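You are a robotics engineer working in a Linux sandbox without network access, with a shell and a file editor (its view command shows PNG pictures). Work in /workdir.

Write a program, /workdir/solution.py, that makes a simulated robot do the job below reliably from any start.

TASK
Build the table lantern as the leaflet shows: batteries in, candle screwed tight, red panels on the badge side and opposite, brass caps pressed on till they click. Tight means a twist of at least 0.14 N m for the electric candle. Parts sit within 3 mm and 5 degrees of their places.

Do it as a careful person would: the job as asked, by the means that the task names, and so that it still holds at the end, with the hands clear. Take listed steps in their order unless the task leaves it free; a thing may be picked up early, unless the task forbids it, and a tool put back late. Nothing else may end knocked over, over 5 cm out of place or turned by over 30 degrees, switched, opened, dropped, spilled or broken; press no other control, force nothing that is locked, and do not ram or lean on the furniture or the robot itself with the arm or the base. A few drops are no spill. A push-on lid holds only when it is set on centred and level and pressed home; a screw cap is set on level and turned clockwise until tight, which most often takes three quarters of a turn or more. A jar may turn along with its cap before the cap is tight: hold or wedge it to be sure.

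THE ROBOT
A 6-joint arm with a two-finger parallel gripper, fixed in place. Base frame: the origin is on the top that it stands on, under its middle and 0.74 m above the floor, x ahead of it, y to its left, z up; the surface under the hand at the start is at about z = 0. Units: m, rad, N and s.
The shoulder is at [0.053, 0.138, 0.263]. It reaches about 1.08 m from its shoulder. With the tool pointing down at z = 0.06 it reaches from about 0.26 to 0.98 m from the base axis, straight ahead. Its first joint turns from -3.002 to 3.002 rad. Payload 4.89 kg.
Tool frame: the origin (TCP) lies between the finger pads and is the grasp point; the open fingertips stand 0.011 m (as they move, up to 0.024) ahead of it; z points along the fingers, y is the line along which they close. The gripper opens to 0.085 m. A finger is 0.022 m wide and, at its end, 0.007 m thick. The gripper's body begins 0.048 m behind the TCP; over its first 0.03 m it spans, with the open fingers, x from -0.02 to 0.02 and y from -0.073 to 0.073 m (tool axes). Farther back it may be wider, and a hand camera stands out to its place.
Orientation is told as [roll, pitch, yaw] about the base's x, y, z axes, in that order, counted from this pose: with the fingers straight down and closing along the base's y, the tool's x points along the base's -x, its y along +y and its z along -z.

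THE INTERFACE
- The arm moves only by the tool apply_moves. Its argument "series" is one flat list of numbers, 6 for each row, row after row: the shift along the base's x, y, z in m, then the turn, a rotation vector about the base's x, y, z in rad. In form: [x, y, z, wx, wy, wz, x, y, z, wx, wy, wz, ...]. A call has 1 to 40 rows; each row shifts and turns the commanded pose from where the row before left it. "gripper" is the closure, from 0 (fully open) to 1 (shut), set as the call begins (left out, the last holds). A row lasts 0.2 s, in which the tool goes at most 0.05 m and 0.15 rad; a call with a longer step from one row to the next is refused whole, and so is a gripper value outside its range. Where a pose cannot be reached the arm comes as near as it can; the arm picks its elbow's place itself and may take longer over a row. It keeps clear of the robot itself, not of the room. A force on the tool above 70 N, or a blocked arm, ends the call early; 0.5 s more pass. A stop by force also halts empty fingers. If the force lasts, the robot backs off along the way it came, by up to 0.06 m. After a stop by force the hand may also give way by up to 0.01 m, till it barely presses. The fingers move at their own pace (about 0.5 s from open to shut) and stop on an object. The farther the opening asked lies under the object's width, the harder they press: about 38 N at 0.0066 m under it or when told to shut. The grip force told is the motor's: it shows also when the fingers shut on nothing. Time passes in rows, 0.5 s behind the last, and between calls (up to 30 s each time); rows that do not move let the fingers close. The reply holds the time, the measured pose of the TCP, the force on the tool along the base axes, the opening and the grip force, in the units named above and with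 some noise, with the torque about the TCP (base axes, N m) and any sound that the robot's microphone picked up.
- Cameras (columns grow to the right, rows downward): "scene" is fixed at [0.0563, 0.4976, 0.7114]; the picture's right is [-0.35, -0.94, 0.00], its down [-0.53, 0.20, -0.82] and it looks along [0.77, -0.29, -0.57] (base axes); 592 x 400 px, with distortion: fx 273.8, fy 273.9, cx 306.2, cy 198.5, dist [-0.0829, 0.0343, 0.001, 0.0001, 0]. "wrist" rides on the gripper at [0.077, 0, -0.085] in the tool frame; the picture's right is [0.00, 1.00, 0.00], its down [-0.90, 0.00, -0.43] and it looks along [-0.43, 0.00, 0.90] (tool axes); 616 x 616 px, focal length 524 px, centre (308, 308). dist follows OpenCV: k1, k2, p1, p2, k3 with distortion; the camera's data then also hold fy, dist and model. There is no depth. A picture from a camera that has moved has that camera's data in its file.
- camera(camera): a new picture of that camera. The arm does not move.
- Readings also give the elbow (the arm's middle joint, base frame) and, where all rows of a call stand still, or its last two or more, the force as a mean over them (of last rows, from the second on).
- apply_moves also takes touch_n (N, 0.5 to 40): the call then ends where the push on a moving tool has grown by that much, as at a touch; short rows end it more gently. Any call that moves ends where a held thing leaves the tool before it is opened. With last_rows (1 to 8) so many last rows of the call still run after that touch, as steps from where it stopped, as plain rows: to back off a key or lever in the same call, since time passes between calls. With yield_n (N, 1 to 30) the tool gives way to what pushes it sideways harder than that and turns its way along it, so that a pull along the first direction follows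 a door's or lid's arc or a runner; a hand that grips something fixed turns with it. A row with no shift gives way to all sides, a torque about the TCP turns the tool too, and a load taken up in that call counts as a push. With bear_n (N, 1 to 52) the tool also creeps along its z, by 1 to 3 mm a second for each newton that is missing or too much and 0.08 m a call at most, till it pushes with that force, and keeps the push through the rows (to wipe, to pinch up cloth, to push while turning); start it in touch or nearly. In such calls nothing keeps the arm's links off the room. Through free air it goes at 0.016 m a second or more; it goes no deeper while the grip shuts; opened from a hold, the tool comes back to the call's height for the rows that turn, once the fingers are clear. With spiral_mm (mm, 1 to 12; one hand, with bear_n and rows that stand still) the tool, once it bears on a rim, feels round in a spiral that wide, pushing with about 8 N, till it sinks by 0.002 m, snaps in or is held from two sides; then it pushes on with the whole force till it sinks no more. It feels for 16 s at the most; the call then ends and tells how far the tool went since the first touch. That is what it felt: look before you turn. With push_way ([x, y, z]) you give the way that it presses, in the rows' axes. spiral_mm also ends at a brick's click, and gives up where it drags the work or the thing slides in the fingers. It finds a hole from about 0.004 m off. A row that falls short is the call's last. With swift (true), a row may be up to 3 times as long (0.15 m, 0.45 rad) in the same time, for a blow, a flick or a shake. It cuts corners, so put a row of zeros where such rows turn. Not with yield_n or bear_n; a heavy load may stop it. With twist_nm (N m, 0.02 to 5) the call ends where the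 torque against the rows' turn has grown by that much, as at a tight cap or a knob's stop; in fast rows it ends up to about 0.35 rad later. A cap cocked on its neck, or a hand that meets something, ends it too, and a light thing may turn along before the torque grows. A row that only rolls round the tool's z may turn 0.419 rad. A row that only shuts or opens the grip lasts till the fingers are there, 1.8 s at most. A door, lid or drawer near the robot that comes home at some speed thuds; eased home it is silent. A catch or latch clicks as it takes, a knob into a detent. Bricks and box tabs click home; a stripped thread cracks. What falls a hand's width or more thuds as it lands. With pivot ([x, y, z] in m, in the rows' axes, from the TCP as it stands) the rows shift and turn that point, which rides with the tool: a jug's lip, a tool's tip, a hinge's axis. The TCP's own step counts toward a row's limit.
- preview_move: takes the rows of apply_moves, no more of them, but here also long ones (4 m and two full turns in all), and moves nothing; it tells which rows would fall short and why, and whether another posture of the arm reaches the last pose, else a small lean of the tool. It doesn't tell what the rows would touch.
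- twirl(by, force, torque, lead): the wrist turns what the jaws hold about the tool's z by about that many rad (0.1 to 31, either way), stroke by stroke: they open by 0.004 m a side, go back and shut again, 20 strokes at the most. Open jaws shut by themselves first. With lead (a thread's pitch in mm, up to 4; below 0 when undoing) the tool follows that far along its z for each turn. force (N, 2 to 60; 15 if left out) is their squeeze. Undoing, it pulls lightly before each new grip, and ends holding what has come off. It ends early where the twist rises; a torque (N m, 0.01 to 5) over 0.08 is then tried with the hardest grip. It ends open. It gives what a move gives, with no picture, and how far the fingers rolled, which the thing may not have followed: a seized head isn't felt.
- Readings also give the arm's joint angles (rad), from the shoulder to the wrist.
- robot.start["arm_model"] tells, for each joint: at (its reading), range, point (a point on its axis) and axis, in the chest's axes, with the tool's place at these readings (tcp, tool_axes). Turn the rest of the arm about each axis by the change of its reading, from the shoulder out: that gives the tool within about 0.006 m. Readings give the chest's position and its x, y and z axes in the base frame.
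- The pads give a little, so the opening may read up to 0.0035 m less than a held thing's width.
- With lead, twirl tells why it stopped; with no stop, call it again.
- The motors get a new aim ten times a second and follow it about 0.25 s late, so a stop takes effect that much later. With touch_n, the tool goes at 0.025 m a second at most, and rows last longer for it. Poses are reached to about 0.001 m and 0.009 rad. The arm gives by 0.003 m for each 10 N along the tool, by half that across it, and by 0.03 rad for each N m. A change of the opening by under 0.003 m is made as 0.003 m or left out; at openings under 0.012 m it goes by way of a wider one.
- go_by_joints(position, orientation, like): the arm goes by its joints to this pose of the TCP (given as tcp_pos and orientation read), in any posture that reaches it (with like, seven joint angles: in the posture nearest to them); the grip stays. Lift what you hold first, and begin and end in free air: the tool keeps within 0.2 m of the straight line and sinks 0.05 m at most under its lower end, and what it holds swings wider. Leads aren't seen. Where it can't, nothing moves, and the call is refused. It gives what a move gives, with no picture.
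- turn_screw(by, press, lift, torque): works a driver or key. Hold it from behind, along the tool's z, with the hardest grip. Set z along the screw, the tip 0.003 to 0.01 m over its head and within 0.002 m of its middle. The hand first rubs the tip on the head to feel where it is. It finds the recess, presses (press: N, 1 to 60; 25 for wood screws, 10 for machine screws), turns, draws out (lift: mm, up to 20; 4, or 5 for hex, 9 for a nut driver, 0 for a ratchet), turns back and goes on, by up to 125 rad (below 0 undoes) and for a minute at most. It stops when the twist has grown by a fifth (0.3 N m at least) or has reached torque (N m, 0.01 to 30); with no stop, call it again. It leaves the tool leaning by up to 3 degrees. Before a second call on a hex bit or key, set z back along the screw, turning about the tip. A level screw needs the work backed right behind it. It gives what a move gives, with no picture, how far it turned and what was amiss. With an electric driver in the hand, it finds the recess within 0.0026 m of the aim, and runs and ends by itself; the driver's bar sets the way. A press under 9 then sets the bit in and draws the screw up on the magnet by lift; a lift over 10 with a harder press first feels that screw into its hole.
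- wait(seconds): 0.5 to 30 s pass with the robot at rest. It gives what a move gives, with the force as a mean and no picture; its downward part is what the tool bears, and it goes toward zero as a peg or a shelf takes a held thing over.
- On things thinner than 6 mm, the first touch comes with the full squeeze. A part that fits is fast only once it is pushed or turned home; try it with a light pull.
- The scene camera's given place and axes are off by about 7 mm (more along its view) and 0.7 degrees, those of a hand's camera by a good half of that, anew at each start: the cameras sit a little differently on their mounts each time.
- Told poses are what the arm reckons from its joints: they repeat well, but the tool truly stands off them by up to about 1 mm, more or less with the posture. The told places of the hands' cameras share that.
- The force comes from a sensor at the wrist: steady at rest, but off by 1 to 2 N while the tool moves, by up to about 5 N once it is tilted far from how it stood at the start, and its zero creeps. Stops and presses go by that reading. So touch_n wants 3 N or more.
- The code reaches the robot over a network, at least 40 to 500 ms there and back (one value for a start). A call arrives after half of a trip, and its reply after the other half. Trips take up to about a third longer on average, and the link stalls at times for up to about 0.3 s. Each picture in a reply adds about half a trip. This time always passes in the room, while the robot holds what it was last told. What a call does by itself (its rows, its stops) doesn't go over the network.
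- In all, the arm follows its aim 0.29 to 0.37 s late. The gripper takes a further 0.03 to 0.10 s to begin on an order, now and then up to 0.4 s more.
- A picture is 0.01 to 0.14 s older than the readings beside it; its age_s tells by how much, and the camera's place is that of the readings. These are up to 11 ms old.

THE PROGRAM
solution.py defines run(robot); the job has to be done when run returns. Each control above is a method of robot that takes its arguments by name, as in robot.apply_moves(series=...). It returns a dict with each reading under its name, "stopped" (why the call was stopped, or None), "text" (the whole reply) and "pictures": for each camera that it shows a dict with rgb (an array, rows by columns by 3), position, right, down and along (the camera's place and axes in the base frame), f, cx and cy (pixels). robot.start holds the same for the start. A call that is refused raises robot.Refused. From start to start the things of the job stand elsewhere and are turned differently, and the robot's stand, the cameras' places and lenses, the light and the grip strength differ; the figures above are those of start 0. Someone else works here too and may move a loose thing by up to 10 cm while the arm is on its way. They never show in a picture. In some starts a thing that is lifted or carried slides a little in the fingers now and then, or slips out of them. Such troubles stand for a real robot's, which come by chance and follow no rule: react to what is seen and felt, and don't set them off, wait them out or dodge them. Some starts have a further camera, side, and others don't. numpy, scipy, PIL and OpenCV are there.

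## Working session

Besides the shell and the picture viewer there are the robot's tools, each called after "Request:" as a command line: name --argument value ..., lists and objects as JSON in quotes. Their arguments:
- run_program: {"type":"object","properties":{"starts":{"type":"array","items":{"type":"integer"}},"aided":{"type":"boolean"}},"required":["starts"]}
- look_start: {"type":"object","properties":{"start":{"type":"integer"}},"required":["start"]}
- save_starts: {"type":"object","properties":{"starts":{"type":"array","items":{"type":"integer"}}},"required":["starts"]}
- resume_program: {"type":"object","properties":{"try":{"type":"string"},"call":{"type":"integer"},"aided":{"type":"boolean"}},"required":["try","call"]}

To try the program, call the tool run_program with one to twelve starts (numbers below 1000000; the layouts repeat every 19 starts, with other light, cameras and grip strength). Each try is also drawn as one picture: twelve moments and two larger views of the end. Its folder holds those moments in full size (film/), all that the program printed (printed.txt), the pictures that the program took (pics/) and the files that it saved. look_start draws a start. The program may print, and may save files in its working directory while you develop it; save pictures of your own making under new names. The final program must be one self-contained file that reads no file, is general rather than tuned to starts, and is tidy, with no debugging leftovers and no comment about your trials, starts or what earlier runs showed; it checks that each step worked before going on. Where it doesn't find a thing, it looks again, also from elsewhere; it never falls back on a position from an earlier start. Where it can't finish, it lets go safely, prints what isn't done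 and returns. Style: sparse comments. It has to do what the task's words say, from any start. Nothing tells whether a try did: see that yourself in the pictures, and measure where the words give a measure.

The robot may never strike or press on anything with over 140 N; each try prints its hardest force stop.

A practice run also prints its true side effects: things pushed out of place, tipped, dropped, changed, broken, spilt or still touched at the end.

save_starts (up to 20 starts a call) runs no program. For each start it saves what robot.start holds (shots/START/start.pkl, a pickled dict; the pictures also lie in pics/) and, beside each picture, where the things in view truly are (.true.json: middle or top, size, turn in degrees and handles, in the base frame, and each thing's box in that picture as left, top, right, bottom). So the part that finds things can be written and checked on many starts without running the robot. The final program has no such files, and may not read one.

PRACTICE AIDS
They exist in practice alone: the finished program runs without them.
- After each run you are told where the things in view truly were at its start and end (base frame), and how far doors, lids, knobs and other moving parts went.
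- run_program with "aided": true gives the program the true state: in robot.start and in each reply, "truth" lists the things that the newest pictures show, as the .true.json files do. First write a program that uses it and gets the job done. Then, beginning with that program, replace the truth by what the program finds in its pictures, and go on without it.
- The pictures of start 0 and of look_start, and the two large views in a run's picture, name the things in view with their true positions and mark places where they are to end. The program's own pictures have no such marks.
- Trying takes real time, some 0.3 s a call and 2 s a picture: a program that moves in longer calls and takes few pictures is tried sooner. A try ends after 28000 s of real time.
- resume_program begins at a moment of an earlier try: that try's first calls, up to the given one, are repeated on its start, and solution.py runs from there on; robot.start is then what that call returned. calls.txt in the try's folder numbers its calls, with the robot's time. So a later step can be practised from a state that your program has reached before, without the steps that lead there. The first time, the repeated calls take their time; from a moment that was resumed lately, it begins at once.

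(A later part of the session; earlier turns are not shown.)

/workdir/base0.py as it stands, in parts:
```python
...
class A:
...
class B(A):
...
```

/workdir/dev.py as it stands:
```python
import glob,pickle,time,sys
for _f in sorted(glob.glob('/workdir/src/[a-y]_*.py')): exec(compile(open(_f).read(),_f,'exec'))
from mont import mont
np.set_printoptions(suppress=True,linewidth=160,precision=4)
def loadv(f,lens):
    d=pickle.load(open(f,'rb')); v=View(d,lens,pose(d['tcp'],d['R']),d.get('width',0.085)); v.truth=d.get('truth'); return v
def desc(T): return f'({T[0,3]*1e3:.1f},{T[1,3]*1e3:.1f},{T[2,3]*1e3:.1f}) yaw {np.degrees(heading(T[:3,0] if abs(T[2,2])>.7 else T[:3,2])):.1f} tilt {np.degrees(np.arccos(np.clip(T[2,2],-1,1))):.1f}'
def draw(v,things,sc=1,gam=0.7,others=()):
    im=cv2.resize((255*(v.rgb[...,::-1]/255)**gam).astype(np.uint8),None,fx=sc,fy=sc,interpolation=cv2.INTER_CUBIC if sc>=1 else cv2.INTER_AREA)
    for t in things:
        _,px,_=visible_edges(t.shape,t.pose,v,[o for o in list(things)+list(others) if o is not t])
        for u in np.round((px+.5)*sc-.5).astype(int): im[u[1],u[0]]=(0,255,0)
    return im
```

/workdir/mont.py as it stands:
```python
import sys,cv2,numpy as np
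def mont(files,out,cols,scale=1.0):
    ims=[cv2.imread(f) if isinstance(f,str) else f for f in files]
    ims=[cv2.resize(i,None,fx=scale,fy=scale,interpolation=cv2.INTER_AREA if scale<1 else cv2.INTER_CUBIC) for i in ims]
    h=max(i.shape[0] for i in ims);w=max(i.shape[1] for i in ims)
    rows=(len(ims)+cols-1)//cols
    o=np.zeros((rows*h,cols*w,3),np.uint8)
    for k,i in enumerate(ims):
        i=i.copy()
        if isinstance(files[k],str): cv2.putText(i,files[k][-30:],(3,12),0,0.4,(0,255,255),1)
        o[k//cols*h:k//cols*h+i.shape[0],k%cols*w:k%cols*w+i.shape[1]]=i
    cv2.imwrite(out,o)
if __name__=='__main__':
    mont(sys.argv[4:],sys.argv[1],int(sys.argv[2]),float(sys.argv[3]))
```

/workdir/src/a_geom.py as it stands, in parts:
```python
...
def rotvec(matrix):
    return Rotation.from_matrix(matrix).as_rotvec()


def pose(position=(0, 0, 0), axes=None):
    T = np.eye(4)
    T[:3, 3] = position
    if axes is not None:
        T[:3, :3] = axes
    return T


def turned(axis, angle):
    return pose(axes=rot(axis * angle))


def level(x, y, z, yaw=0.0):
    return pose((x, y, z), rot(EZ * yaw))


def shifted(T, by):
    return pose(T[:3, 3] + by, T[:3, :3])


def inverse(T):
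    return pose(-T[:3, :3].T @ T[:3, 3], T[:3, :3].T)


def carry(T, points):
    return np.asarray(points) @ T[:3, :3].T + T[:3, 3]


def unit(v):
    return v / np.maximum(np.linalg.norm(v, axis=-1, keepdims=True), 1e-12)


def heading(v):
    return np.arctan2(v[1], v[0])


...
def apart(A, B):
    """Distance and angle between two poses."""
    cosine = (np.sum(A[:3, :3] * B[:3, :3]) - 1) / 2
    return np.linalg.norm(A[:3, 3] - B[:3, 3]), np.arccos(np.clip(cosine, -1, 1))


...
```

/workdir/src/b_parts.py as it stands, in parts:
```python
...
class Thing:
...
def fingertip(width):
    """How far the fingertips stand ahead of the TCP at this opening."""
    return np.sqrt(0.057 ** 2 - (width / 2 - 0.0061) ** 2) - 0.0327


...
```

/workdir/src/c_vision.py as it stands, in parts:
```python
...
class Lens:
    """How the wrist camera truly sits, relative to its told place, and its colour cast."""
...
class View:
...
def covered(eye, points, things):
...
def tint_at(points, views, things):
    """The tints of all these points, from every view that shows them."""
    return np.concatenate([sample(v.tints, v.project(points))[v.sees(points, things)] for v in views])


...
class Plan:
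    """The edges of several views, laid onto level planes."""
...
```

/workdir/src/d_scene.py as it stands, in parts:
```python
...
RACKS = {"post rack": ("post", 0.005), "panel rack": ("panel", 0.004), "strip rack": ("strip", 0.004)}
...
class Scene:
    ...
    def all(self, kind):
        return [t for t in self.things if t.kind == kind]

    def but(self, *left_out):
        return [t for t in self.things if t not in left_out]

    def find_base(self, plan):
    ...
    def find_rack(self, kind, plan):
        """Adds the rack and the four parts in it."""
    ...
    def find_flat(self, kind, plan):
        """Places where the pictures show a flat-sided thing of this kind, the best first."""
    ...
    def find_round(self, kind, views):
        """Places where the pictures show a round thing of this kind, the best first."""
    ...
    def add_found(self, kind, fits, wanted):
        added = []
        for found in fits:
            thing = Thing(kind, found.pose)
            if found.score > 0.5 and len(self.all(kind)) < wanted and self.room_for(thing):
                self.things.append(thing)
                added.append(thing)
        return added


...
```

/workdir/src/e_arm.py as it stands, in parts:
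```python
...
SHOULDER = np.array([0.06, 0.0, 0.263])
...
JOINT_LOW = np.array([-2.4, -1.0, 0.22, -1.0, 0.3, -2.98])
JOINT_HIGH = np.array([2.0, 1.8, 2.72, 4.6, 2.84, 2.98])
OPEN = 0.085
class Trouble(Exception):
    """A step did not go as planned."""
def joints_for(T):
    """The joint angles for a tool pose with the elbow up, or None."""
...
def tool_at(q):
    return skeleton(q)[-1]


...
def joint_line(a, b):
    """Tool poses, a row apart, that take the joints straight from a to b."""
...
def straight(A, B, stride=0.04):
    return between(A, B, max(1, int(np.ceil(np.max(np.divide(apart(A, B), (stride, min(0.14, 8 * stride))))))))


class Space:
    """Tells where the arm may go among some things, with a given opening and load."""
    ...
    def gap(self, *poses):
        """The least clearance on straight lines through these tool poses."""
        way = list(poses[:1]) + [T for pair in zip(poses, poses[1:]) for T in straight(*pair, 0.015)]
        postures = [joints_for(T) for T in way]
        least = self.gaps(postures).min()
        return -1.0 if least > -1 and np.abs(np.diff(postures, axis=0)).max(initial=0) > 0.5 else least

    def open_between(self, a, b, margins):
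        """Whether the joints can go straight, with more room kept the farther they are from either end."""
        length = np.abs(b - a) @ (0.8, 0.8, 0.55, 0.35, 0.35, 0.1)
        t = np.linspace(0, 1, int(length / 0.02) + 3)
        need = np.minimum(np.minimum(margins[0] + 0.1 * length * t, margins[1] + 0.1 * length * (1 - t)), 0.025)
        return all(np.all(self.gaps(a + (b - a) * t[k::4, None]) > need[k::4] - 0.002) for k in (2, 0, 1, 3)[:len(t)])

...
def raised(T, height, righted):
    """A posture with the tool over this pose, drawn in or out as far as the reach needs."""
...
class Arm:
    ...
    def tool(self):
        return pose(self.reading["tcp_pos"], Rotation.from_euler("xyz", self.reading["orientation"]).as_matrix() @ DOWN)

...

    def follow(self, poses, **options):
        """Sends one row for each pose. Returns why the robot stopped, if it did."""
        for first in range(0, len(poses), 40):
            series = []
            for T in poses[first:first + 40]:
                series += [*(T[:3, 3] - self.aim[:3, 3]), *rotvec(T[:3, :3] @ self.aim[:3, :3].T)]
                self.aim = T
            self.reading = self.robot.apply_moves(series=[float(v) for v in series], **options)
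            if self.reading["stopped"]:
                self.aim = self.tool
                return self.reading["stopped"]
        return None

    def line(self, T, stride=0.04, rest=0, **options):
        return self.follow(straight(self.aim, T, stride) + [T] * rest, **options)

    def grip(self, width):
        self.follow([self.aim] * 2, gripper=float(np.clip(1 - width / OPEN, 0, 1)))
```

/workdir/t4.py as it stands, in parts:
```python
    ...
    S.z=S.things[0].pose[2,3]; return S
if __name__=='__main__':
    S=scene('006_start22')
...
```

```bash
cd /workdir && sed -i 's/margins\[0\] + 0.1 \* length \* t, margins\[1\] + 0.1 \* length/margins[0] + 0.2 * length * t, margins[1] + 0.2 * length/' src/e_arm.py && cat > src/f_worker.py <<'EOF'


# ---------------------------------------------------------------- moving and looking

CAMERA, GAZE = np.array([0.077, 0.0, -0.085]), unit(np.array([-0.43, 0.0, 0.9]))
# rings of survey poses: distance from the arm's axis, pitch of the tool, bearings in degrees
SURVEY = ((0.40, 0.44, (-50, -17, 17, 50)), (0.60, 0.12, (45, 27, 9, -9, -27, -45)))
WORK_AREA = ((0.05, -0.85), (1.05, 0.75))


def bearing(point):
    return heading(point - SHOULDER)


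class Worker:
    """The arm with its camera and what is known of the things around it."""

    def __init__(self, robot):
        self.arm, self.lens, self.scene = Arm(robot), Lens(), Scene()
        self.base = None
        self.held, self.hold = None, None

    def space(self, *ignored):
        load = carry(self.hold, self.held.shape.cloud) if self.held else np.zeros((0, 3))
        return Space(self.scene.but(self.held, *ignored), self.scene.z, self.arm.width, load)

    def go(self, T):
        route = self.space().route(self.arm.aim, T)
        if route is None:
            raise Trouble("no free way for the arm")
        legs = [joint_line(a, b) for a, b in zip(route, route[1:])]
        stopped = self.arm.follow([P for leg in legs for P in leg + leg[-1:]])
        if stopped:
            raise Trouble(stopped)

    def snap(self):
        picture = self.arm.robot.camera(camera="wrist")["pictures"]["wrist"]
        return View(picture, self.lens, self.arm.tool, self.arm.width)

    def look(self, points, distance, earlier=(), ignored=(), slant=0.0):
        """A view of the points from a free place, and from another side than the earlier views."""
        target, space, here = points.mean(0), self.space(), joints_for(self.arm.aim)
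        others, options = self.scene.but(self.held, *ignored), []
        for far, lean, yaw in itertools.product((1, 1.3, 1.7), (0, 0.3, 0.6), np.arange(12) * PI / 6):
            axes = rot(EZ * bearing(target)) @ rot(-EY * lean) @ rot(EZ * yaw) @ rot(-EY * slant) @ DOWN
            eye = target - far * distance * axes @ GAZE
            T = pose(eye - axes @ CAMERA, axes)
            q = joints_for(T)
            if q is not None:
                alike = max((unit(target - v.pose[:3, 3]) @ axes @ GAZE for v in earlier), default=0)
                travel = 0 if here is None else np.abs(q - here).max()
                hidden = covered(eye, points, others).mean()
                options.append((far + lean + 0.1 * travel + 4 * hidden + 8 * max(alike - 0.8, 0), T))
        for _, T in sorted(options, key=lambda o: o[0]):
            if space.gap(T) > 0.015 and space.route(self.arm.aim, T):
                self.go(T)
                return self.snap()
        raise Trouble("no place to look from")

    def survey(self, offset=0.0):
        """Views of the whole work area from above."""
        views = []
        self.go(tool_at(raised(self.arm.aim, 0.42, True)))
        for radius, pitch, bearings in SURVEY:
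            for angle in np.radians(bearings) + offset:
                spot = SHOULDER[:2] + radius * np.array([np.cos(angle), np.sin(angle)])
                self.go(pose((*spot, 0.42), rot(EZ * angle) @ rot(EY * pitch) @ DOWN))
                views.append(self.snap())
        return views

    def feel_height(self):
        """Touches the base's top with the shut fingers and returns its height."""
        self.arm.grip(0)
        spots = [carry(self.base.pose, (0.033 * a, 0.033 * b, 0.035)) for a, b in CORNERS]
        poses = [pose(spot + (fingertip(0) + 0.012) * EZ, rot(EZ * yaw) @ DOWN)
                 for spot in spots for yaw in np.arange(8) * PI / 4]
        above = max(poses, key=self.space(self.base).gap)
        self.go(shifted(above, 0.04 * EZ))
        self.arm.line(above)
        if not self.arm.line(shifted(above, -0.025 * EZ), 0.001, touch_n=4):
            raise Trouble("the base is not where it was seen")
        height = self.arm.tool[2, 3] - fingertip(0)
        self.arm.line(shifted(above, 0.05 * EZ))
        self.arm.grip(OPEN)
        return height

    def calibrate(self, views):
        """Learns the table's height and colour and the camera's mounting from views round the base."""
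        base, close = self.base, []
        top = carry(base.pose, base.shape.edges[::8, 0])
        for _ in range(4):
            close.append(self.look(top, 0.27, close, [base]))
        for reach in (0.012, 0.003):
            base.pose = fit(base.shape, base.pose, views + close, (0.01, 0.01, 0.01, 0, 0, 0.1),
                            self.scene.but(base), reach=reach, lens=self.lens).pose
        log('seen base', desc(base.pose), self.lens.error[:3, 3] * 1e3)  # DEV
        base.pose[2, 3] = self.scene.z = self.feel_height() - 0.035
        for reach in (0.005, 0.002):
            found = fit(base.shape, base.pose, views + close, (0.01, 0.01, 0, 0.002, 0.002, 0.1),
                        self.scene.but(base), reach=reach, lens=self.lens)
            base.pose = found.pose
        log('felt base', desc(base.pose), found.score, self.lens.error[:3, 3] * 1e3, rotvec(self.lens.error[:3, :3]) * 1e3)  # DEV
        base.pose = level(*base.pose[:3, 3], heading(base.pose[:3, 0]))
        turn = np.linspace(0, 4 * PI, 120)
        ring = carry(base.pose, np.c_[np.cos(turn), np.sin(turn), 0 * turn] * np.linspace(0.12, 0.14, 120)[:, None])
        tints = tint_at(ring, views + close, self.scene.things)
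        warmth = tints[:, 0] - tints[:, 2]
        self.lens.cast = self.lens.cast + np.median(tints[warmth < np.percentile(warmth, 60)], axis=0)
        return close

    def find_large_things(self, plan):
        scene = self.scene
        scene.things, scene.z = [self.base], self.base.pose[2, 3]
        scene.add_found("leaflet", scene.find_flat("leaflet", plan), 1)
        for kind in RACKS:
            scene.find_rack(kind, plan)

    def take_stock(self):
        views = self.survey()
        plan = Plan(views, *WORK_AREA)
        self.base = self.scene.find_base(plan)
        self.find_large_things(plan)
        log('coarse', [t.kind for t in self.scene.things])  # DEV
        views += self.calibrate(views)
        plan = Plan(views, *WORK_AREA)
        self.find_large_things(plan)
        for kind in ("frame", "holder"):
            self.scene.add_found(kind, self.scene.find_flat(kind, plan), 1)
        for kind, count in (("candle", 1), ("battery", 2), ("cap", 4)):
            self.scene.add_found(kind, self.scene.find_round(kind, views), count)
        log('\n'.join(t.kind + ' ' + desc(t.pose) for t in self.scene.things))  # DEV
EOF
sed -i 's/if found.score > 0.5 and len(self.all(kind)) < wanted/if found.score > (0.25 if kind == "leaflet" else 0.5) and len(self.all(kind)) < wanted/' src/d_scene.py
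cat > harness.py <<'EOF'
# ---- development harness
import pickle, time, base64, zlib, traceback
np.set_printoptions(suppress=True, linewidth=200, precision=2)
CALLS = [0]
VERBOSE = [False]
def desc(T): return f'({T[0,3]*1e3:.1f},{T[1,3]*1e3:.1f},{T[2,3]*1e3:.1f}) yaw {np.degrees(heading(T[:3,0] if abs(T[2,2])>.7 else T[:3,2])):.1f} tilt {np.degrees(np.arccos(np.clip(T[2,2],-1,1))):.1f}'
def diff(T): return 'd(%.1f,%.1f,%.1f)mm r(%.0f,%.0f,%.0f)' % (*T[:3,3]*1e3, *rotvec(T[:3,:3])*1e3)
T0 = time.time()
def log(*a): print(f'[{CALLS[0]} {time.time()-T0:.0f}s]', *[f'{x:.3g}' if isinstance(x, float) else x for x in a], file=LOG, flush=True)
LOG = open('log.txt', 'w')
RAW = open('raw.txt', 'w')
class Counted:
    def __init__(s, robot): s._r = robot; s.start = robot.start; s.Refused = robot.Refused; s.truth = None
    def __getattr__(s, name):
        def call(**k):
            r = getattr(s._r, name)(**k); CALLS[0] += 1
            s.truth = r.get('truth', s.truth)
            if 'tcp_pos' in r:
                ser = np.array(k.get('series', [0]*6)).reshape(-1, 6)
                print(CALLS[0], name[:5], len(ser), ser.sum(0)*1e3, {a: b for a, b in k.items() if a != 'series'}, 't', r['time_s'], np.array(r['tcp_pos'])*1e3, r['orientation'], 'F', r['contact_force'], 'M', r['torque'], 'w', r['width'], r['grasp_force'], r['stopped'], '|', ' '.join(l for l in r['text'].split('\n') if not l.startswith(('time_s', 'tcp_pos', 'orientation', 'contact_force', 'torque', 'width', 'grasp_force', 'joint angles', 'elbow', 'chest'))), file=RAW, flush=True)
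            return r
        return call
_snap = Worker.snap
def snap(self):
    v = _snap(self); v.call = CALLS[0]
    pickle.dump(dict(jpg=cv2.imencode('.jpg', v.rgb, [1, 98, cv2.IMWRITE_JPEG_SAMPLING_FACTOR, cv2.IMWRITE_JPEG_SAMPLING_FACTOR_444])[1], told=v.told, tool=v.tool, width=self.arm.width, f=v.focal, mid=v.middle, state=state(self), truth=self.arm.robot.truth), open('v%03d.pkl' % CALLS[0], 'wb'))
    return v
Worker.snap = snap
def state(w):
    th = w.scene.things
    return dict(err=w.lens.error.tolist(), cast=w.lens.cast.tolist(), z=float(w.scene.z), aim=w.arm.aim.tolist(), held=th.index(w.held) if w.held in th else None, hold=None if w.hold is None else w.hold.tolist(),
        things=[{k: (v.tolist() if isinstance(v, (np.ndarray, np.generic)) else v) for k, v in t.__dict__.items() if k != 'shape'} for t in th], extra={k: v for k, v in w.__dict__.items() if isinstance(v, (bool, int, float, str))})
def save(w):
    pickle.dump(state(w), open('st%03d.pkl' % CALLS[0], 'wb')); log('saved')
def restore(w, s):
    w.lens.error, w.lens.cast, w.scene.z, w.arm.aim = np.array(s['err']), np.array(s['cast'], np.float32), s['z'], np.array(s['aim'])
    w.scene.things = []
    for d in s['things']:
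        t = Thing(d['kind'], None); t.__dict__.update({k: np.array(v) if isinstance(v, list) else v for k, v in d.items()}); w.scene.things.append(t)
    w.base = (w.scene.all('base') or [None])[0]; w.held = None if s['held'] is None else w.scene.things[s['held']]; w.hold = None if s['hold'] is None else np.array(s['hold'])
    w.__dict__.update(s.get('extra', {}))
EOF
cat > build.py <<'EOF'
"""build.py [final | script.py [run_dir call]]"""
import glob,sys,pickle,re
s=''.join(open(f).read() for f in sorted(glob.glob('/workdir/src/[a-y]_*.py')))
a=sys.argv[1:]
if not a or a[0]=='final':
    s=''.join(l for l in s.splitlines(True) if not l.rstrip().endswith('# DEV'))
else:
    s+='\n\n'+open('/workdir/harness.py').read()
    if len(a)>1:
        d=glob.glob(f'/workdir/runs/{a[1]}*')[0]; n=int(a[2])
        f=glob.glob(f'{d}/st{n:03d}.pkl'); st=pickle.load(open(f[0],'rb')) if f else pickle.load(open(f'{d}/v{n:03d}.pkl','rb'))['state']
        s+=f'\nSTATE={st!r}\nCALLS[0]={n}\n'
    else: s+='\nSTATE=None\n'
    s+=open(a[0]).read()
open('/workdir/solution.py','w').write(s)
EOF
cat > x1.py <<'EOF'
def run(robot):
    w = Worker(Counted(robot))
    w.take_stock()
    save(w)
EOF
python3 build.py x1.py
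```

```text
(no output)
```

Request:
run_program --starts '[22]' --aided true

```text
start 22: the program ran to its end; ended at 78 s after 35 calls; force stops 0; side effects: none; picture: runs/007_start22/film.png
truly, at the start (base frame, m): lantern base middle [0.66, -0.329, 0.048], turned 171.0 degrees; lantern battery middle [0.545, -0.209, 0.045], turned 152.0 degrees; lantern battery middle [0.847, -0.224, 0.045], turned -47.0 degrees; grooved post middle [0.59, -0.148, 0.122], turned 90.0 degrees; grooved post middle [0.59, -0.092, 0.122], turned 180.0 degrees; grooved post middle [0.59, -0.038, 0.122], turned 90.0 degrees; grooved post middle [0.59, 0.017, 0.122], turned 0.0 degrees; red paper panel middle [0.63, -0.665, 0.08], turned -180.0 degrees; lattice strip middle [0.795, -0.663, 0.043], turned -180.0 degrees; blue paper panel middle [0.63, -0.61, 0.08], turned -180.0 degrees; lattice strip middle [0.795, -0.608, 0.043], turned -180.0 degrees; red paper panel middle [0.63, -0.555, 0.08], turned -180.0 degrees; lattice strip middle [0.795, -0.553, 0.043], turned -180.0 degrees; blue paper panel middle [0.63, -0.495, 0.08], turned -180.0 degrees; lattice strip middle [0.795, -0.498, 0.043], turned -180.0 degrees; lantern top frame middle [0.764, -0.026, 0.045], turned 97.0 degrees
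truly, at the end (base frame, m): lantern base middle [0.66, -0.329, 0.048], turned 171.0 degrees; lantern battery middle [0.545, -0.209, 0.045], turned 152.0 degrees; lantern battery middle [0.847, -0.224, 0.045], turned -47.0 degrees; grooved post middle [0.59, -0.148, 0.122], turned 90.0 degrees; grooved post middle [0.59, -0.092, 0.122], turned 180.0 degrees; grooved post middle [0.59, -0.038, 0.122], turned 90.0 degrees; grooved post middle [0.59, 0.017, 0.122], turned 0.0 degrees; red paper panel middle [0.63, -0.665, 0.08], turned -180.0 degrees; lattice strip middle [0.795, -0.663, 0.043], turned -180.0 degrees; blue paper panel middle [0.63, -0.61, 0.08], turned -180.0 degrees; lattice strip middle [0.795, -0.608, 0.043], turned -180.0 degrees; red paper panel middle [0.63, -0.555, 0.08], turned -180.0 degrees; lattice strip middle [0.795, -0.553, 0.043], turned -180.0 degrees; blue paper panel middle [0.63, -0.495, 0.08], turned -180.0 degrees; lattice strip middle [0.795, -0.498, 0.043], turned -180.0 degrees; lantern top frame middle [0.764, -0.026, 0.045], turned 97.0 degrees
```

```bash
cd /workdir && cat runs/007_start22/log.txt; tail -7 runs/007_start22/raw.txt
```

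```text
[21 43s] coarse ['base', 'leaflet', 'post rack', 'post', 'post', 'post', 'post', 'panel rack', 'panel', 'panel', 'panel', 'panel', 'strip rack', 'strip', 'strip', 'strip', 'strip']
[29 69s] seen base (659.8,-329.2,20.0) yaw 171.0 tilt 0.0 [ 0.8   2.21 -0.62]
[35 81s] felt base (659.8,-329.2,19.9) yaw 171.0 tilt 0.0 0.885 [ 0.79  2.16 -0.56] [-1.56  2.5  -0.19]
[35 108s] base (659.8,-329.2,19.9) yaw 171.0 tilt 0.0
leaflet (470.5,-398.3,19.9) yaw 96.3 tilt 0.0
post rack (589.8,-65.1,19.9) yaw 90.0 tilt 0.0
post (589.9,-147.5,24.7) yaw 90.0 tilt 0.1
post (589.9,-92.7,24.7) yaw 180.0 tilt 0.0
post (589.9,-37.6,24.8) yaw 90.0 tilt 0.0
post (589.7,17.4,24.7) yaw -0.1 tilt 0.1
panel rack (630.2,-581.2,19.9) yaw 90.1 tilt 0.0
panel (630.2,-664.5,23.9) yaw 179.9 tilt 1.8
panel (630.4,-609.0,23.9) yaw -179.9 tilt 2.0
panel (630.2,-552.6,23.9) yaw -179.9 tilt 2.8
panel (629.8,-498.1,24.1) yaw 179.9 tilt 3.0
strip rack (794.6,-580.1,19.9) yaw 90.1 tilt 0.0
strip (794.7,-663.5,24.3) yaw 179.9 tilt 1.6
strip (794.6,-608.6,24.3) yaw 180.0 tilt 1.7
strip (794.7,-553.5,24.3) yaw 179.9 tilt 1.5
strip (794.3,-497.1,24.2) yaw 179.9 tilt 0.7
frame (764.0,-26.6,19.9) yaw 97.3 tilt 0.0
holder (839.7,-150.4,19.9) yaw 89.9 tilt 0.0
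candle (587.6,141.8,43.9) yaw 4.0 tilt 90.0
battery (846.7,-224.1,19.9) yaw -0.0 tilt 0.0
battery (544.3,-209.3,19.9) yaw -0.0 tilt 0.0
cap (819.0,-351.0,28.9) yaw 152.6 tilt 90.0
cap (779.5,-209.7,28.9) yaw 119.9 tilt 90.0
cap (811.7,-295.4,28.9) yaw -25.2 tilt 90.0
cap (660.6,-120.8,28.9) yaw -145.1 tilt 90.0
[35 108s] saved
28 apply 9 [ -79.06   21.3   -17.17 -283.74 -189.53 1030.53] {} t 62.9 [ 596.7 -275.   201.3] [0.154, -0.262, -1.05] F [-0.4, 0.1, -0.4] M [0.01, -0.07, 0.03] w 0.0851 0.1 None | joints allow a turn about the tool's z of: [2.618, -3.316]
30 apply 2 [0. 0. 0. 0. 0. 0.] {'gripper': 1.0} t 65.7 [ 596.8 -275.   201.2] [0.152, -0.26, -1.053] F [-0.4, 0.0, -0.6] M [0.01, -0.08, 0.03] w 0.0 25.4 None | mean force: [-0.44, 0.08, -0.42] joints allow a turn about the tool's z of: [2.618, -3.316]
31 apply 9 [ 100.43  -26.56  -70.13    9.4   332.38 1015.78] {} t 68.7 [ 697.6 -301.5  131.6] [0.002, 0.003, 0.002] F [-0.1, 0.3, 0.2] M [-0.06, -0.02, 0.02] w 0.0 24.6 None | joints allow a turn about the tool's z of: [3.665, -2.269]
32 apply 1 [  0.   0. -40.   0.   0.   0.] {} t 69.8 [ 697.9 -301.8   91.5] [0.002, 0.003, 0.0] F [0.6, 0.5, -0.1] M [-0.07, 0.09, 0.01] w 0.0 24.8 None | joints allow a turn about the tool's z of: [3.665, -2.269]
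33 apply 25 [  0.   0. -25.   0.   0.   0.] {'touch_n': 4} t 73.8 [ 697.4 -301.4   78.9] [0.002, 0.003, 0.0] F [0.2, 0.4, 0.1] M [-0.06, 0.04, 0.02] w 0.0 25.0 stopped in row 16: the force on the tool changed by as much as was asked; the commanded pose now lies on the row's line, as far along as the tool got | joints allow a turn about the tool's z of: [3.665, -2.269] stopped in row 16: the force on the tool changed by as much as was asked; the commanded pose now lies on the row's line, as far along as the tool got
34 apply 2 [ 0.18 -0.37 62.06 -2.   -3.    0.  ] {} t 75.1 [ 697.6 -301.8  140.7] [0.0, -0.005, 0.0] F [0.1, 0.8, -0.6] M [-0.12, 0.01, 0.01] w 0.0 25.1 None | joints allow a turn about the tool's z of: [3.665, -2.269]
35 apply 2 [0. 0. 0. 0. 0. 0.] {'gripper': 0.0} t 77.4 [ 697.6 -301.8  140.4] [0.0, -0.003, 0.0] F [0.1, 0.4, -0.7] M [-0.06, 0.01, 0.01] w 0.0851 0.1 None | mean force: [0.0, 0.77, -0.44] joints allow a turn about the tool's z of: [3.665, -2.269]
```

```bash
cd /workdir && python3 - <<'EOF'
s=open('src/e_arm.py').read()
a=s.index('    def follow(self, poses'); 
s=s[:a]+'''    def follow(self, poses, **options):
        """Sends one row for each pose. Returns why the robot stopped, if it did."""
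        for first in range(0, len(poses), 40):
            way = [self.aim] + poses[first:first + 40]
            rows = [(*(B[:3, 3] - A[:3, 3]), *rotvec(B[:3, :3] @ A[:3, :3].T)) for A, B in zip(way, way[1:])]
            self.reading = self.robot.apply_moves(series=[float(v) for row in rows for v in row], **options)
            self.aim, stopped, tool = way[-1], self.reading["stopped"], self.tool
            if stopped and "row's line" in stopped:
                passed = [T for pair in zip(way, way[1:]) for T in [pair[0]] + straight(*pair, 0.0002)]
                self.aim = min(passed, key=lambda T: np.hypot(*np.multiply(apart(T, tool), (1, 0.05))))
            elif stopped or "bear_n" in options or "yield_n" in options:
                self.aim = tool
            if stopped:
                return stopped
        return None

    def line(self, T, stride=0.04, rest=0, **options):
        return self.follow(straight(self.aim, T, stride) + [T] * rest, **options)

    def shift(self, by, stride=0.04, **options):
        return self.line(shifted(self.aim, by), stride, **options)

    def trim(self, T, point=(0, 0, 0), within=0.0002):
        """Corrects the aim until a point that rides with the tool stands over its place at pose T."""
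        for _ in range(5):
            error = (carry(T, point) - carry(self.tool, point)) * (1, 1, 0)
            log('   trim', error * 1e3)  # DEV
            if np.linalg.norm(error) < within:
                break
            self.shift(0.8 * error)

    def grip(self, width):
        self.follow([self.aim] * 2, gripper=float(np.clip(1 - width / OPEN, 0, 1)))
'''
open('src/e_arm.py','w').write(s)
EOF
cat > src/g_grips.py <<'EOF'


# ---------------------------------------------------------------- choosing grips

ROUND = ("battery", "candle", "cap")


class Grip:
    """The tool's pose in a part's frame, with the fingertips so far past a point on the part's axis."""

    def __init__(self, height, yaw, tilt, width, depth, cost=0.0):
        axes = rot(EZ * yaw) @ rot(EY * tilt) @ DOWN
        self.width, self.cost = width * MM, cost
        self.tool = pose(height * MM * EZ + axes[:, 2] * (depth * MM - fingertip(self.width)), axes)


def grips(thing):
    halves, quarters = (0, PI), np.arange(4) * PI / 2
    tilts = [0] + [s * a for a in (0.2, 0.4, 0.6, 0.85) for s in (1, -1)]
    slants = [s * a for a in (0.6, 0.8, 1.0, 1.2, 1.4, PI / 2) for s in (1, -1)]
    if thing.kind == "battery":
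        return [Grip(45, 0, t, 14, 6 - 9 * abs(t), abs(t)) for t in tilts[:5]]
    if thing.kind == "candle":
        if thing.upright:
            return [Grip(52, 0, t, 48, 16, abs(t)) for t in tilts]
        return [Grip(44, 0, t, 48, 14, abs(t - 0.7) / 3) for t in slants]
    if thing.kind == "cap":
        return [Grip(5.5 + 4.5 * abs(t), 0, t, 18, (7.7 - 11 * np.cos(t)) / abs(np.sin(t)),
                     abs(abs(t) - 1.25) + 0.4 * (t < 0)) for t in slants[2:]]
    if thing.kind == "post":
        return [Grip(150, yaw, t, 18, 19, abs(t)) for yaw in quarters for t in tilts]
    height, width, depth = {"panel": (102, 5, 10), "strip": (30, 5, 8), "frame": (45, 12, 14)}[thing.kind]
    return [Grip(height, yaw, t, width, depth, abs(t)) for yaw in halves for t in tilts]


def likes(kind, T):
    """The poses in which a part looks and fits as in this one."""
    if kind in ROUND and abs(T[2, 2]) < 0.5:
        axis = T[:3, 2]
        across = unit(np.cross(axis, EZ))
        return [pose(T[:3, 3], np.c_[s * np.cross(across, axis), s * across, axis]) for s in (1, -1)]
    count = 16 if kind in ROUND else 1 if kind == "post" else 2
    return [T @ turned(EZ, 2 * PI * k / count) for k in range(count)]


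def backed(T, distance):
    return shifted(T, -distance * T[:3, 2])


def awkwardness(T, gap):
    """Grows as the room gets tight or the arm nears the ends of its reach."""
    if gap < 0.0008:
        return np.inf
    q = joints_for(T)
    return 100 * max(0.006 - gap, 0) + np.maximum(0.25 - np.minimum(q - JOINT_LOW, JOINT_HIGH - q), 0).sum()
EOF
cat > x2.py <<'EOF'
def plan(w, thing, goal, lift, drop):
    best = (np.inf,)
    for g in sorted(grips(thing), key=lambda g: g.cost):
        if g.cost >= best[0]: break
        ow = min(g.width + 0.016, OPEN)
        sp = Space(w.scene.things, w.scene.z - 0.005, ow)
        picks = [P @ g.tool for P in (likes(thing.kind, thing.pose) if thing.kind in ROUND else [thing.pose])]
        c1, P = min(((awkwardness(P, sp.gap(backed(P, 0.07), P)) + (np.inf if joints_for(shifted(P, lift*EZ)) is None else 0), P) for P in picks), key=lambda o: o[0])
        if g.cost + c1 >= best[0]: continue
        sp = Space(w.scene.but(thing), w.scene.z, g.width + 0.008)
        c2, Q = min(((awkwardness(G @ g.tool, sp.gap(shifted(G @ g.tool, drop*EZ), G @ g.tool, backed(G @ g.tool, 0.05))), G) for G in likes(thing.kind, goal)), key=lambda o: o[0])
        if g.cost + c1 + c2 < best[0]: best = (g.cost + c1 + c2, g, P, Q, ow)
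    log('plan', best[0], diff(best[1].tool), joints_for(best[2]), joints_for(best[3] @ best[1].tool))
    return best[1:]
def pick(w, thing, g, P, ow, lift, squeeze=None):
    arm = w.arm
    thing.pose = P @ inverse(g.tool)
    arm.grip(ow)
    w.go(backed(P, 0.07))
    v = w.snap()
    if thing.rack is None:
        f = fit(thing.shape, thing.pose, [v], (0.004, 0.004, 0, 0, 0, 0.1 if thing.kind == 'frame' or not thing.upright else 0), w.scene.but(thing))
    else:
        f = fit(thing.shape, thing.pose, [v], (0.001, 0.001, 0.0003, 0.01, 0.003, 0.01), w.scene.but(thing), thing.pose, 0.002)
    log('prepick', diff(inverse(thing.pose) @ f.pose), f.score, f.count)
    thing.pose = f.pose
    P = thing.pose @ g.tool
    arm.follow(straight(arm.aim, backed(P, 0.06)) + straight(backed(P, 0.06), backed(P, 0.006), 0.02) + straight(backed(P, 0.006), P, 0.003))
    arm.trim(P, within=0.0005)
    arm.grip(0 if squeeze is None else g.width - squeeze)
    w.held, w.hold = thing, inverse(arm.tool) @ thing.pose
    log('gripped', arm.width, diff(w.hold @ g.tool), arm.force)
    e = w.hold @ g.tool
    w.hold = pose(e[:3, 3] * (1, 0, 1), rot(rotvec(e[:3, :3]) * EY)) @ inverse(g.tool)
    arm.shift(0.025 * EZ, 0.005)
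    arm.shift((lift - 0.025) * EZ)
    thing.rack = None
def hover(w, G, h):
    arm = w.arm; rel = inverse(w.base.pose) @ G
    w.go(shifted(G @ inverse(w.hold), (h + 0.03) * EZ))
    arm.shift(-0.03 * EZ, 0.008)
    v = w.snap(); w.held.pose = arm.tool @ w.hold
    f = fit(w.base.shape, w.base.pose, [v], (0.002, 0.002, 0.0002, 0, 0, 0.01), w.scene.but(w.base), reach=0.002)
    log('base', diff(inverse(w.base.pose) @ f.pose), f.score, f.count)
    k = fit(w.held.shape, w.held.pose, [v], (0.001, 0.0005, 0.0003, 0.004, 0.02, 0.004), w.scene.but(w.held), arm.tool, reach=0.002)
    log('held', diff(inverse(arm.tool) @ k.pose @ inverse(w.hold)), 'foot', (k.pose - w.held.pose)[:3, 3] * 1e3, k.score, k.count)
    w.hold = inverse(arm.tool) @ k.pose
    return f.pose @ rel
def release(w, g, back=0.05):
    arm = w.arm
    w.held.pose = arm.tool @ w.hold
    log('released at', diff(inverse(w.base.pose) @ w.held.pose))
    w.held = None
    arm.grip(g.width + 0.008)
    arm.line(backed(arm.aim, back), 0.02)
EOF
cat x2.py > x3.py; cat >> x3.py <<'EOF'
def run(robot):
    w = Worker(Counted(robot)); restore(w, STATE); arm = w.arm
    for b, x in zip(w.scene.all('battery'), (-1, 1)):
        g, P, G, ow = plan(w, b, w.base.pose @ pose((x*0.00835, 0, 0.02)), 0.06, 0.07)
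        pick(w, b, g, P, ow, 0.06)
        G = hover(w, G, 0.039)
        T = shifted(G @ inverse(w.hold), 0.0365 * EZ)
        arm.line(T, 0.001); arm.trim(T, w.hold[:3, 3])
        log(arm.shift(-0.039 * EZ, 0.002, touch_n=5), diff(inverse(G) @ arm.tool @ w.hold))
        release(w, g)
        w.snap()
    save(w)
EOF
python3 build.py x3.py 007 35
```

```text
(no output)
```

Request:
resume_program --try "007_start22" --call 35 --aided true

```text
start 22: the program crashed; ended at 110 s after 21 calls; force stops 0; side effects: none; picture: runs/008_start22/film.png
truly, at the start (base frame, m): lantern base middle [0.66, -0.329, 0.048], turned 171.0 degrees; lantern battery middle [0.545, -0.209, 0.045], turned 152.0 degrees; lantern battery middle [0.847, -0.224, 0.045], turned -47.0 degrees; grooved post middle [0.59, -0.148, 0.122], turned 90.0 degrees; grooved post middle [0.59, -0.092, 0.122], turned 180.0 degrees; grooved post middle [0.59, -0.038, 0.122], turned 90.0 degrees; grooved post middle [0.59, 0.017, 0.122], turned 0.0 degrees; red paper panel middle [0.63, -0.665, 0.08], turned -180.0 degrees; lattice strip middle [0.795, -0.663, 0.043], turned -180.0 degrees; blue paper panel middle [0.63, -0.61, 0.08], turned -180.0 degrees; lattice strip middle [0.795, -0.608, 0.043], turned -180.0 degrees; red paper panel middle [0.63, -0.555, 0.08], turned -180.0 degrees; lattice strip middle [0.795, -0.553, 0.043], turned -180.0 degrees; blue paper panel middle [0.63, -0.495, 0.08], turned -180.0 degrees; lattice strip middle [0.795, -0.498, 0.043], turned -180.0 degrees; lantern top frame middle [0.764, -0.026, 0.045], turned 97.0 degrees
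truly, at the end (base frame, m): lantern base middle [0.66, -0.329, 0.048], turned 171.0 degrees; lantern battery middle [0.545, -0.209, 0.045], turned 152.0 degrees; lantern battery middle [0.669, -0.331, 0.097], turned 58.0 degrees; grooved post middle [0.59, -0.148, 0.122], turned 90.0 degrees; grooved post middle [0.59, -0.092, 0.122], turned 180.0 degrees; grooved post middle [0.59, -0.038, 0.122], turned 90.0 degrees; grooved post middle [0.59, 0.017, 0.122], turned 0.0 degrees; red paper panel middle [0.63, -0.665, 0.08], turned -180.0 degrees; lattice strip middle [0.795, -0.663, 0.043], turned -180.0 degrees; blue paper panel middle [0.63, -0.61, 0.08], turned -180.0 degrees; lattice strip middle [0.795, -0.608, 0.043], turned -180.0 degrees; red paper panel middle [0.63, -0.555, 0.08], turned -180.0 degrees; lattice strip middle [0.795, -0.553, 0.043], turned -180.0 degrees; blue paper panel middle [0.63, -0.495, 0.08], turned -180.0 degrees; lattice strip middle [0.795, -0.498, 0.043], turned -180.0 degrees; lantern top frame middle [0.764, -0.026, 0.045], turned 97.0 degrees
Traceback (most recent call last):
  File "solution.py", line 1289, in run
    pick(w, b, g, P, ow, 0.06)
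    ~~~~^^^^^^^^^^^^^^^^^^^^^^
  File "solution.py", line 1248, in pick
    w.go(backed(P, 0.07))
    ~~~~^^^^^^^^^^^^^^^^^
  File "solution.py", line 1027, in go
    raise Trouble("no free way for the arm")
<run_path>.Trouble: no free way for the arm
```

```bash
cd /workdir && cat > raw.sh <<'EOF'
#!/bin/bash
# raw.sh run from to
awk -v a=$2 -v b=$3 '$1>=a && $1<=b' runs/$1*/raw.txt | sed -E "s/joints allow a turn about the tool's z of: \[[^]]*\]//; s/ +/ /g; s/\[ /[/g; s/the force on the tool changed by as much as was asked; the commanded pose now lies on the row's line, as far along as the tool got/TOUCH/g; s/, /,/g; s/ None \|/|/; s/0\. 0\. 0\. *\]/]/; s/^([0-9]+) apply/\1/" | awk -F'|' '{ if (length($2)>12 && index($1, substr($2,3,30))>0) print $1; else print $0 }'
EOF
chmod +x raw.sh; cat runs/008_start22/log.txt; ./raw.sh 008 39 55
```

```text
[35 55s] plan 0.18 d(0.0,0.0,63.3)mm r(0,3142,0) [-0.44  0.99  1.04  2.02  1.57 -0.44] [-0.69  0.7   1.55  2.24  1.57 -2.5 ]
[38 59s] prepick d(-0.2,0.3,0.0)mm r(0,0,0) 0.625 77
[39 60s]    trim [-0.08  0.46 -0.  ]
[40 62s] gripped 0.0136 d(0.1,0.5,0.3)mm r(0,4,0) [-0.8  0.3  0.8]
[45 74s] base d(-0.1,-0.2,-0.1)mm r(0,0,-0) 0.892 200
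[45 74s] held d(0.3,0.1,0.0)mm r(-0,5,0) foot [ 0.04 -0.66 -0.05] 0.673 40
[46 76s]    trim [-0.39 -0.3   0.  ]
[47 77s]    trim [-0.56 -0.41 -0.  ]
[48 79s]    trim [-0.16  0.49 -0.  ]
[49 80s]    trim [-0.26  0.39 -0.  ]
[50 81s]    trim [ 0.34 -0.91  0.  ]
[52 84s] stopped in row 4: the force on the tool changed by as much as was asked; the commanded pose now lies on the row's line, as far along as the tool got d(-0.7,-0.1,33.6)mm r(-3,-5,1)
[52 84s] released at d(-8.8,0.5,53.6)mm r(-5,-3,-1177)
[55 88s] plan 0.18 d(0.0,0.0,63.3)mm r(0,3142,0) [-0.66  0.45  2.08  2.53  1.57 -0.66] [-0.71  0.67  1.6   2.27  1.57  2.59]
39 7 [-0.2 0.33 -70. 0. 0. -0. ] {} t 84.3 [846.6 -224.2 83.5] [0.0,-0.004,0.0] F [-0.2,0.4,-0.4] M [-0.07,-0.03,0.02] w 0.0301 0.0| 
40 2 [0. 0. 0. ] {'gripper': 1.0} t 86.0 [846.6 -224.2 83.5] [0.0,-0.004,0.0] F [-0.8,0.3,0.8] M [-0.05,-0.06,0.01] w 0.0136 30.6| mean force: [-0.73,0.39,0.26] 
41 6 [0. 0. 25. ] {} t 88.2 [846.4 -224.3 108.2] [0.0,-0.004,0.0] F [-0.3,0.5,-1.2] M [-0.07,-0.05,-0.01] w 0.0136 31.1| 
42 1 [0. 0. 35. ] {} t 89.3 [846.8 -224.3 143.7] [0.0,-0.004,0.0] F [-0.1,-0.1,-0.8] M [0.01,-0.04,-0.01] w 0.0136 30.7| 
43 16 [-178.46 -106.73 29.28 5.02 -2.49 1807.09] {} t 93.7 [668.2 -330.7 172.3] [0.002,-0.007,1.808] F [1.1,-0.2,-0.6] M [0.01,0.16,0.03] w 0.0136 30.5| 
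44 4 [0. 0. -30. ] {} t 95.4 [668.2 -330.9 142.9] [0.002,-0.007,1.806] F [0.2,-0.3,-0.1] M [0.04,0.02,0.02] w 0.0136 31.0| 
46 3 [0.18 0.5 -2.51 5.13 0.96 -0.02] {} t 97.5 [668.6 -330. 139.7] [-0.002,-0.014,1.806] F [-0.1,0.0,-0.9] M [0.0,-0.01,0.02] w 0.0136 30.6| 
47 1 [-0.31 -0.24 0. ] {} t 98.7 [668.7 -329.9 140.1] [-0.003,-0.014,1.808] F [-0.1,-0.1,-0.9] M [0.01,-0.01,0.03] w 0.0136 30.8| 
48 1 [-0.44 -0.33 0. ] {} t 99.9 [668.3 -330.8 140.1] [-0.003,-0.014,1.806] F [0.4,0.3,-0.3] M [-0.03,0.06,0.02] w 0.0136 30.9| 
49 1 [-0.12 0.39 0. ] {} t 101.1 [668.4 -330.7 140.1] [-0.003,-0.014,1.808] F [0.2,0.6,-0.3] M [-0.09,0.01,0.0] w 0.0136 31.1| 
50 1 [-0.2 0.31 0. ] {} t 102.2 [667.8 -329.4 139.8] [-0.003,-0.014,1.808] F [0.8,0.4,-0.5] M [-0.05,0.09,0.01] w 0.0136 31.0| 
51 1 [0.28 -0.73 0. ] {} t 103.3 [668.2 -330.9 139.7] [-0.003,-0.016,1.806] F [-0.2,0.3,-1.0] M [-0.05,-0.04,0.01] w 0.0136 31.3| 
52 20 [0. 0. -39. ] {'touch_n': 5} t 105.0 [668.4 -331. 137.1] [-0.003,-0.014,1.808] F [0.6,-0.7,-1.6] M [-0.01,-0.03,0.0] w 0.0136 30.7 stopped in row 4: TOUCH 
53 2 [0. 0. 0. ] {'gripper': 0.7411764705882353} t 106.6 [668.5 -331.1 137.9] [-0.003,-0.014,1.806] F [0.7,0.1,-0.8] M [-0.03,0.1,0.01] w 0.0224 0.1| mean force: [0.57,0.13,-1.12] 
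54 3 [0.09 -0.45 50. ] {} t 108.1 [668.1 -331.3 188.4] [-0.003,-0.014,1.806] F [-0.3,0.2,-0.9] M [-0.03,-0.05,0.01] w 0.0224 0.0| 
```

```bash
cd /workdir && cat > sv.py <<'EOF'
"""sv.py run call[:x0,y0,size] ... [-o overlay]"""
from dev import *
def loadview(run,n,lens=None):
    d=pickle.load(open(glob.glob(f'/workdir/runs/{run}*/v{int(n):03d}.pkl')[0],'rb')); s=d['state']
    if lens is None: lens=Lens(); lens.error=np.array(s['err']); lens.cast=np.array(s['cast'],np.float32)
    T=d['told']; v=View(dict(rgb=cv2.imdecode(d['jpg'],1),position=T[:3,3],right=T[:3,0],down=T[:3,1],along=T[:3,2],f=d['f'],cx=d['mid'][0]+.5,cy=d['mid'][1]+.5),lens,d['tool'],d['width'])
    v.things=[]; v.truth=d['truth']; v.state=s
    for k,x in enumerate(s['things']):
        t=Thing(x['kind'],None); t.__dict__.update({a:np.array(b) if isinstance(b,list) else b for a,b in x.items()}); v.things.append(t)
        if k==s['held']: t.pose=v.tool@np.array(s['hold']); v.held=t
    return v
if __name__=='__main__':
    a=[x for x in sys.argv[2:] if x[0]!='-']; ims=[]; run=sys.argv[1]
    S=616 if len(a)<=2 else 420 if len(a)<=6 else 320
    for x in a:
        if '/' in x: run,x=x.split('/')
        n,_,c=x.partition(':'); v=loadview(run,n)
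        x0,y0,sz=map(int,c.split(',')) if c else (0,0,616); sc=S/sz
        im=draw(v,v.things if '-o' in sys.argv else [],sc)[int(y0*sc):int(y0*sc)+S,int(x0*sc):int(x0*sc)+S]
        im=cv2.resize(im,(S,S)); cv2.putText(im,n,(4,16),0,.6,(0,255,255),2); ims.append(im)
    mont(ims,'v/a.png',min(len(ims),2 if len(a)==4 else 3 if len(a)<=6 else 4),1)
EOF
python3 sv.py 008 45:150,200,320 55:150,200,320
```

```text
(no output)
```

View /workdir/v/a.png

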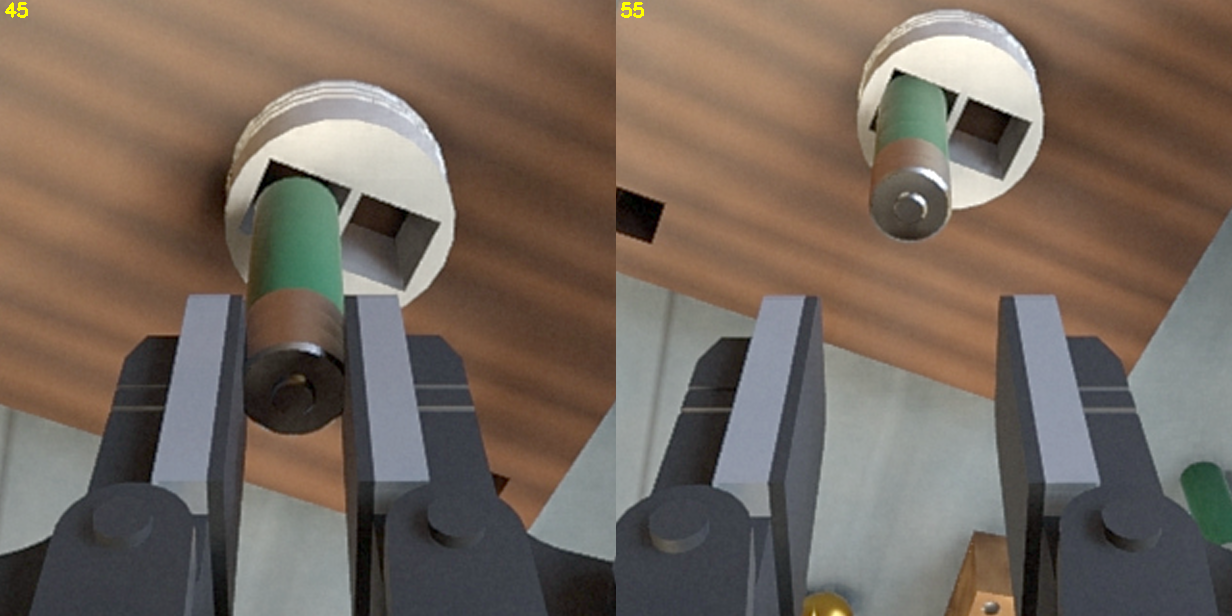

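```bash
cd /workdir && cat x2.py > x3.py; cat >> x3.py <<'EOF'
def run(robot):
    w = Worker(Counted(robot)); restore(w, STATE); arm = w.arm
    A = arm.aim
    for k in range(12):
        arm.shift(0.0003*EY*(1 if k<6 else -1)); log((arm.aim-A)[:3,3]*1e3, (arm.tool-A)[:3,3]*1e3)
    for k in range(8):
        arm.shift(0.0003*EX*(1 if k<4 else -1)); log((arm.aim-A)[:3,3]*1e3, (arm.tool-A)[:3,3]*1e3)
    G = w.base.pose @ pose((-0.00835, 0, 0.035))
    for off in ((0,0,0),(0.0015,0.001,0)):
        arm.line(shifted(A, np.array(off)-0.003*EZ))
        arm.follow([arm.aim]*3, bear_n=15, spiral_mm=3)
        log(diff(inverse(G) @ arm.tool @ w.hold))
        arm.follow([arm.aim]*2)
        log(diff(inverse(G) @ arm.tool @ w.hold))
        arm.shift(0.025*EZ,0.005)
        log(diff(inverse(G) @ arm.tool @ w.hold), (arm.tool-arm.aim)[:3,3]*1e3)
EOF
python3 build.py x3.py 008 45
```

```text
(no output)
```

Request:
resume_program --try "008_start22" --call 45

```text
start 22: the program ran to its end; ended at 164 s after 28 calls; force stops 0; side effects: an cell1 is still touched; picture: runs/009_start22/film.png
truly, at the start (base frame, m): lantern base middle [0.66, -0.329, 0.048], turned 171.0 degrees; lantern battery middle [0.545, -0.209, 0.045], turned 152.0 degrees; lantern battery middle [0.847, -0.224, 0.045], turned -47.0 degrees; grooved post middle [0.59, -0.148, 0.122], turned 90.0 degrees; grooved post middle [0.59, -0.092, 0.122], turned 180.0 degrees; grooved post middle [0.59, -0.038, 0.122], turned 90.0 degrees; grooved post middle [0.59, 0.017, 0.122], turned 0.0 degrees; red paper panel middle [0.63, -0.665, 0.08], turned -180.0 degrees; lattice strip middle [0.795, -0.663, 0.043], turned -180.0 degrees; blue paper panel middle [0.63,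 -0.61, 0.08], turned -180.0 degrees; lattice strip middle [0.795, -0.608, 0.043], turned -180.0 degrees; red paper panel middle [0.63, -0.555, 0.08], turned -180.0 degrees; lattice strip middle [0.795, -0.553, 0.043], turned -180.0 degrees; blue paper panel middle [0.63, -0.495, 0.08], turned -180.0 degrees; lattice strip middle [0.795, -0.498, 0.043], turned -180.0 degrees; lantern top frame middle [0.764, -0.026, 0.045], turned 97.0 degrees
truly, at the end (base frame, m): lantern base middle [0.664, -0.326, 0.066], turned 169.0 degrees; lantern battery middle [0.545, -0.209, 0.045], turned 152.0 degrees; lantern battery middle [0.666, -0.326, 0.116], turned 60.0 degrees; grooved post middle [0.59, -0.148, 0.122], turned 90.0 degrees; red paper panel middle [0.63, -0.665, 0.08], turned -180.0 degrees; lattice strip middle [0.795, -0.663, 0.043], turned -180.0 degrees; blue paper panel middle [0.63, -0.61, 0.08], turned -180.0 degrees; lattice strip middle [0.795, -0.608, 0.043], turned -180.0 degrees; red paper panel middle [0.63, -0.555, 0.08], turned -180.0 degrees; lattice strip middle [0.795, -0.553, 0.043], turned -180.0 degrees; blue paper panel middle [0.63, -0.495, 0.08], turned -180.0 degrees; lattice strip middle [0.795, -0.498, 0.043], turned -180.0 degrees; lantern top frame middle [0.764, -0.026, 0.045], turned 97.0 degrees; electric candle middle [0.636, 0.145, 0.044], turned 4.0 degrees; corner cap middle [0.822, -0.3, 0.029], turned -25.0 degrees; corner cap middle [0.652, -0.127, 0.029], turned -145.0 degrees
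```

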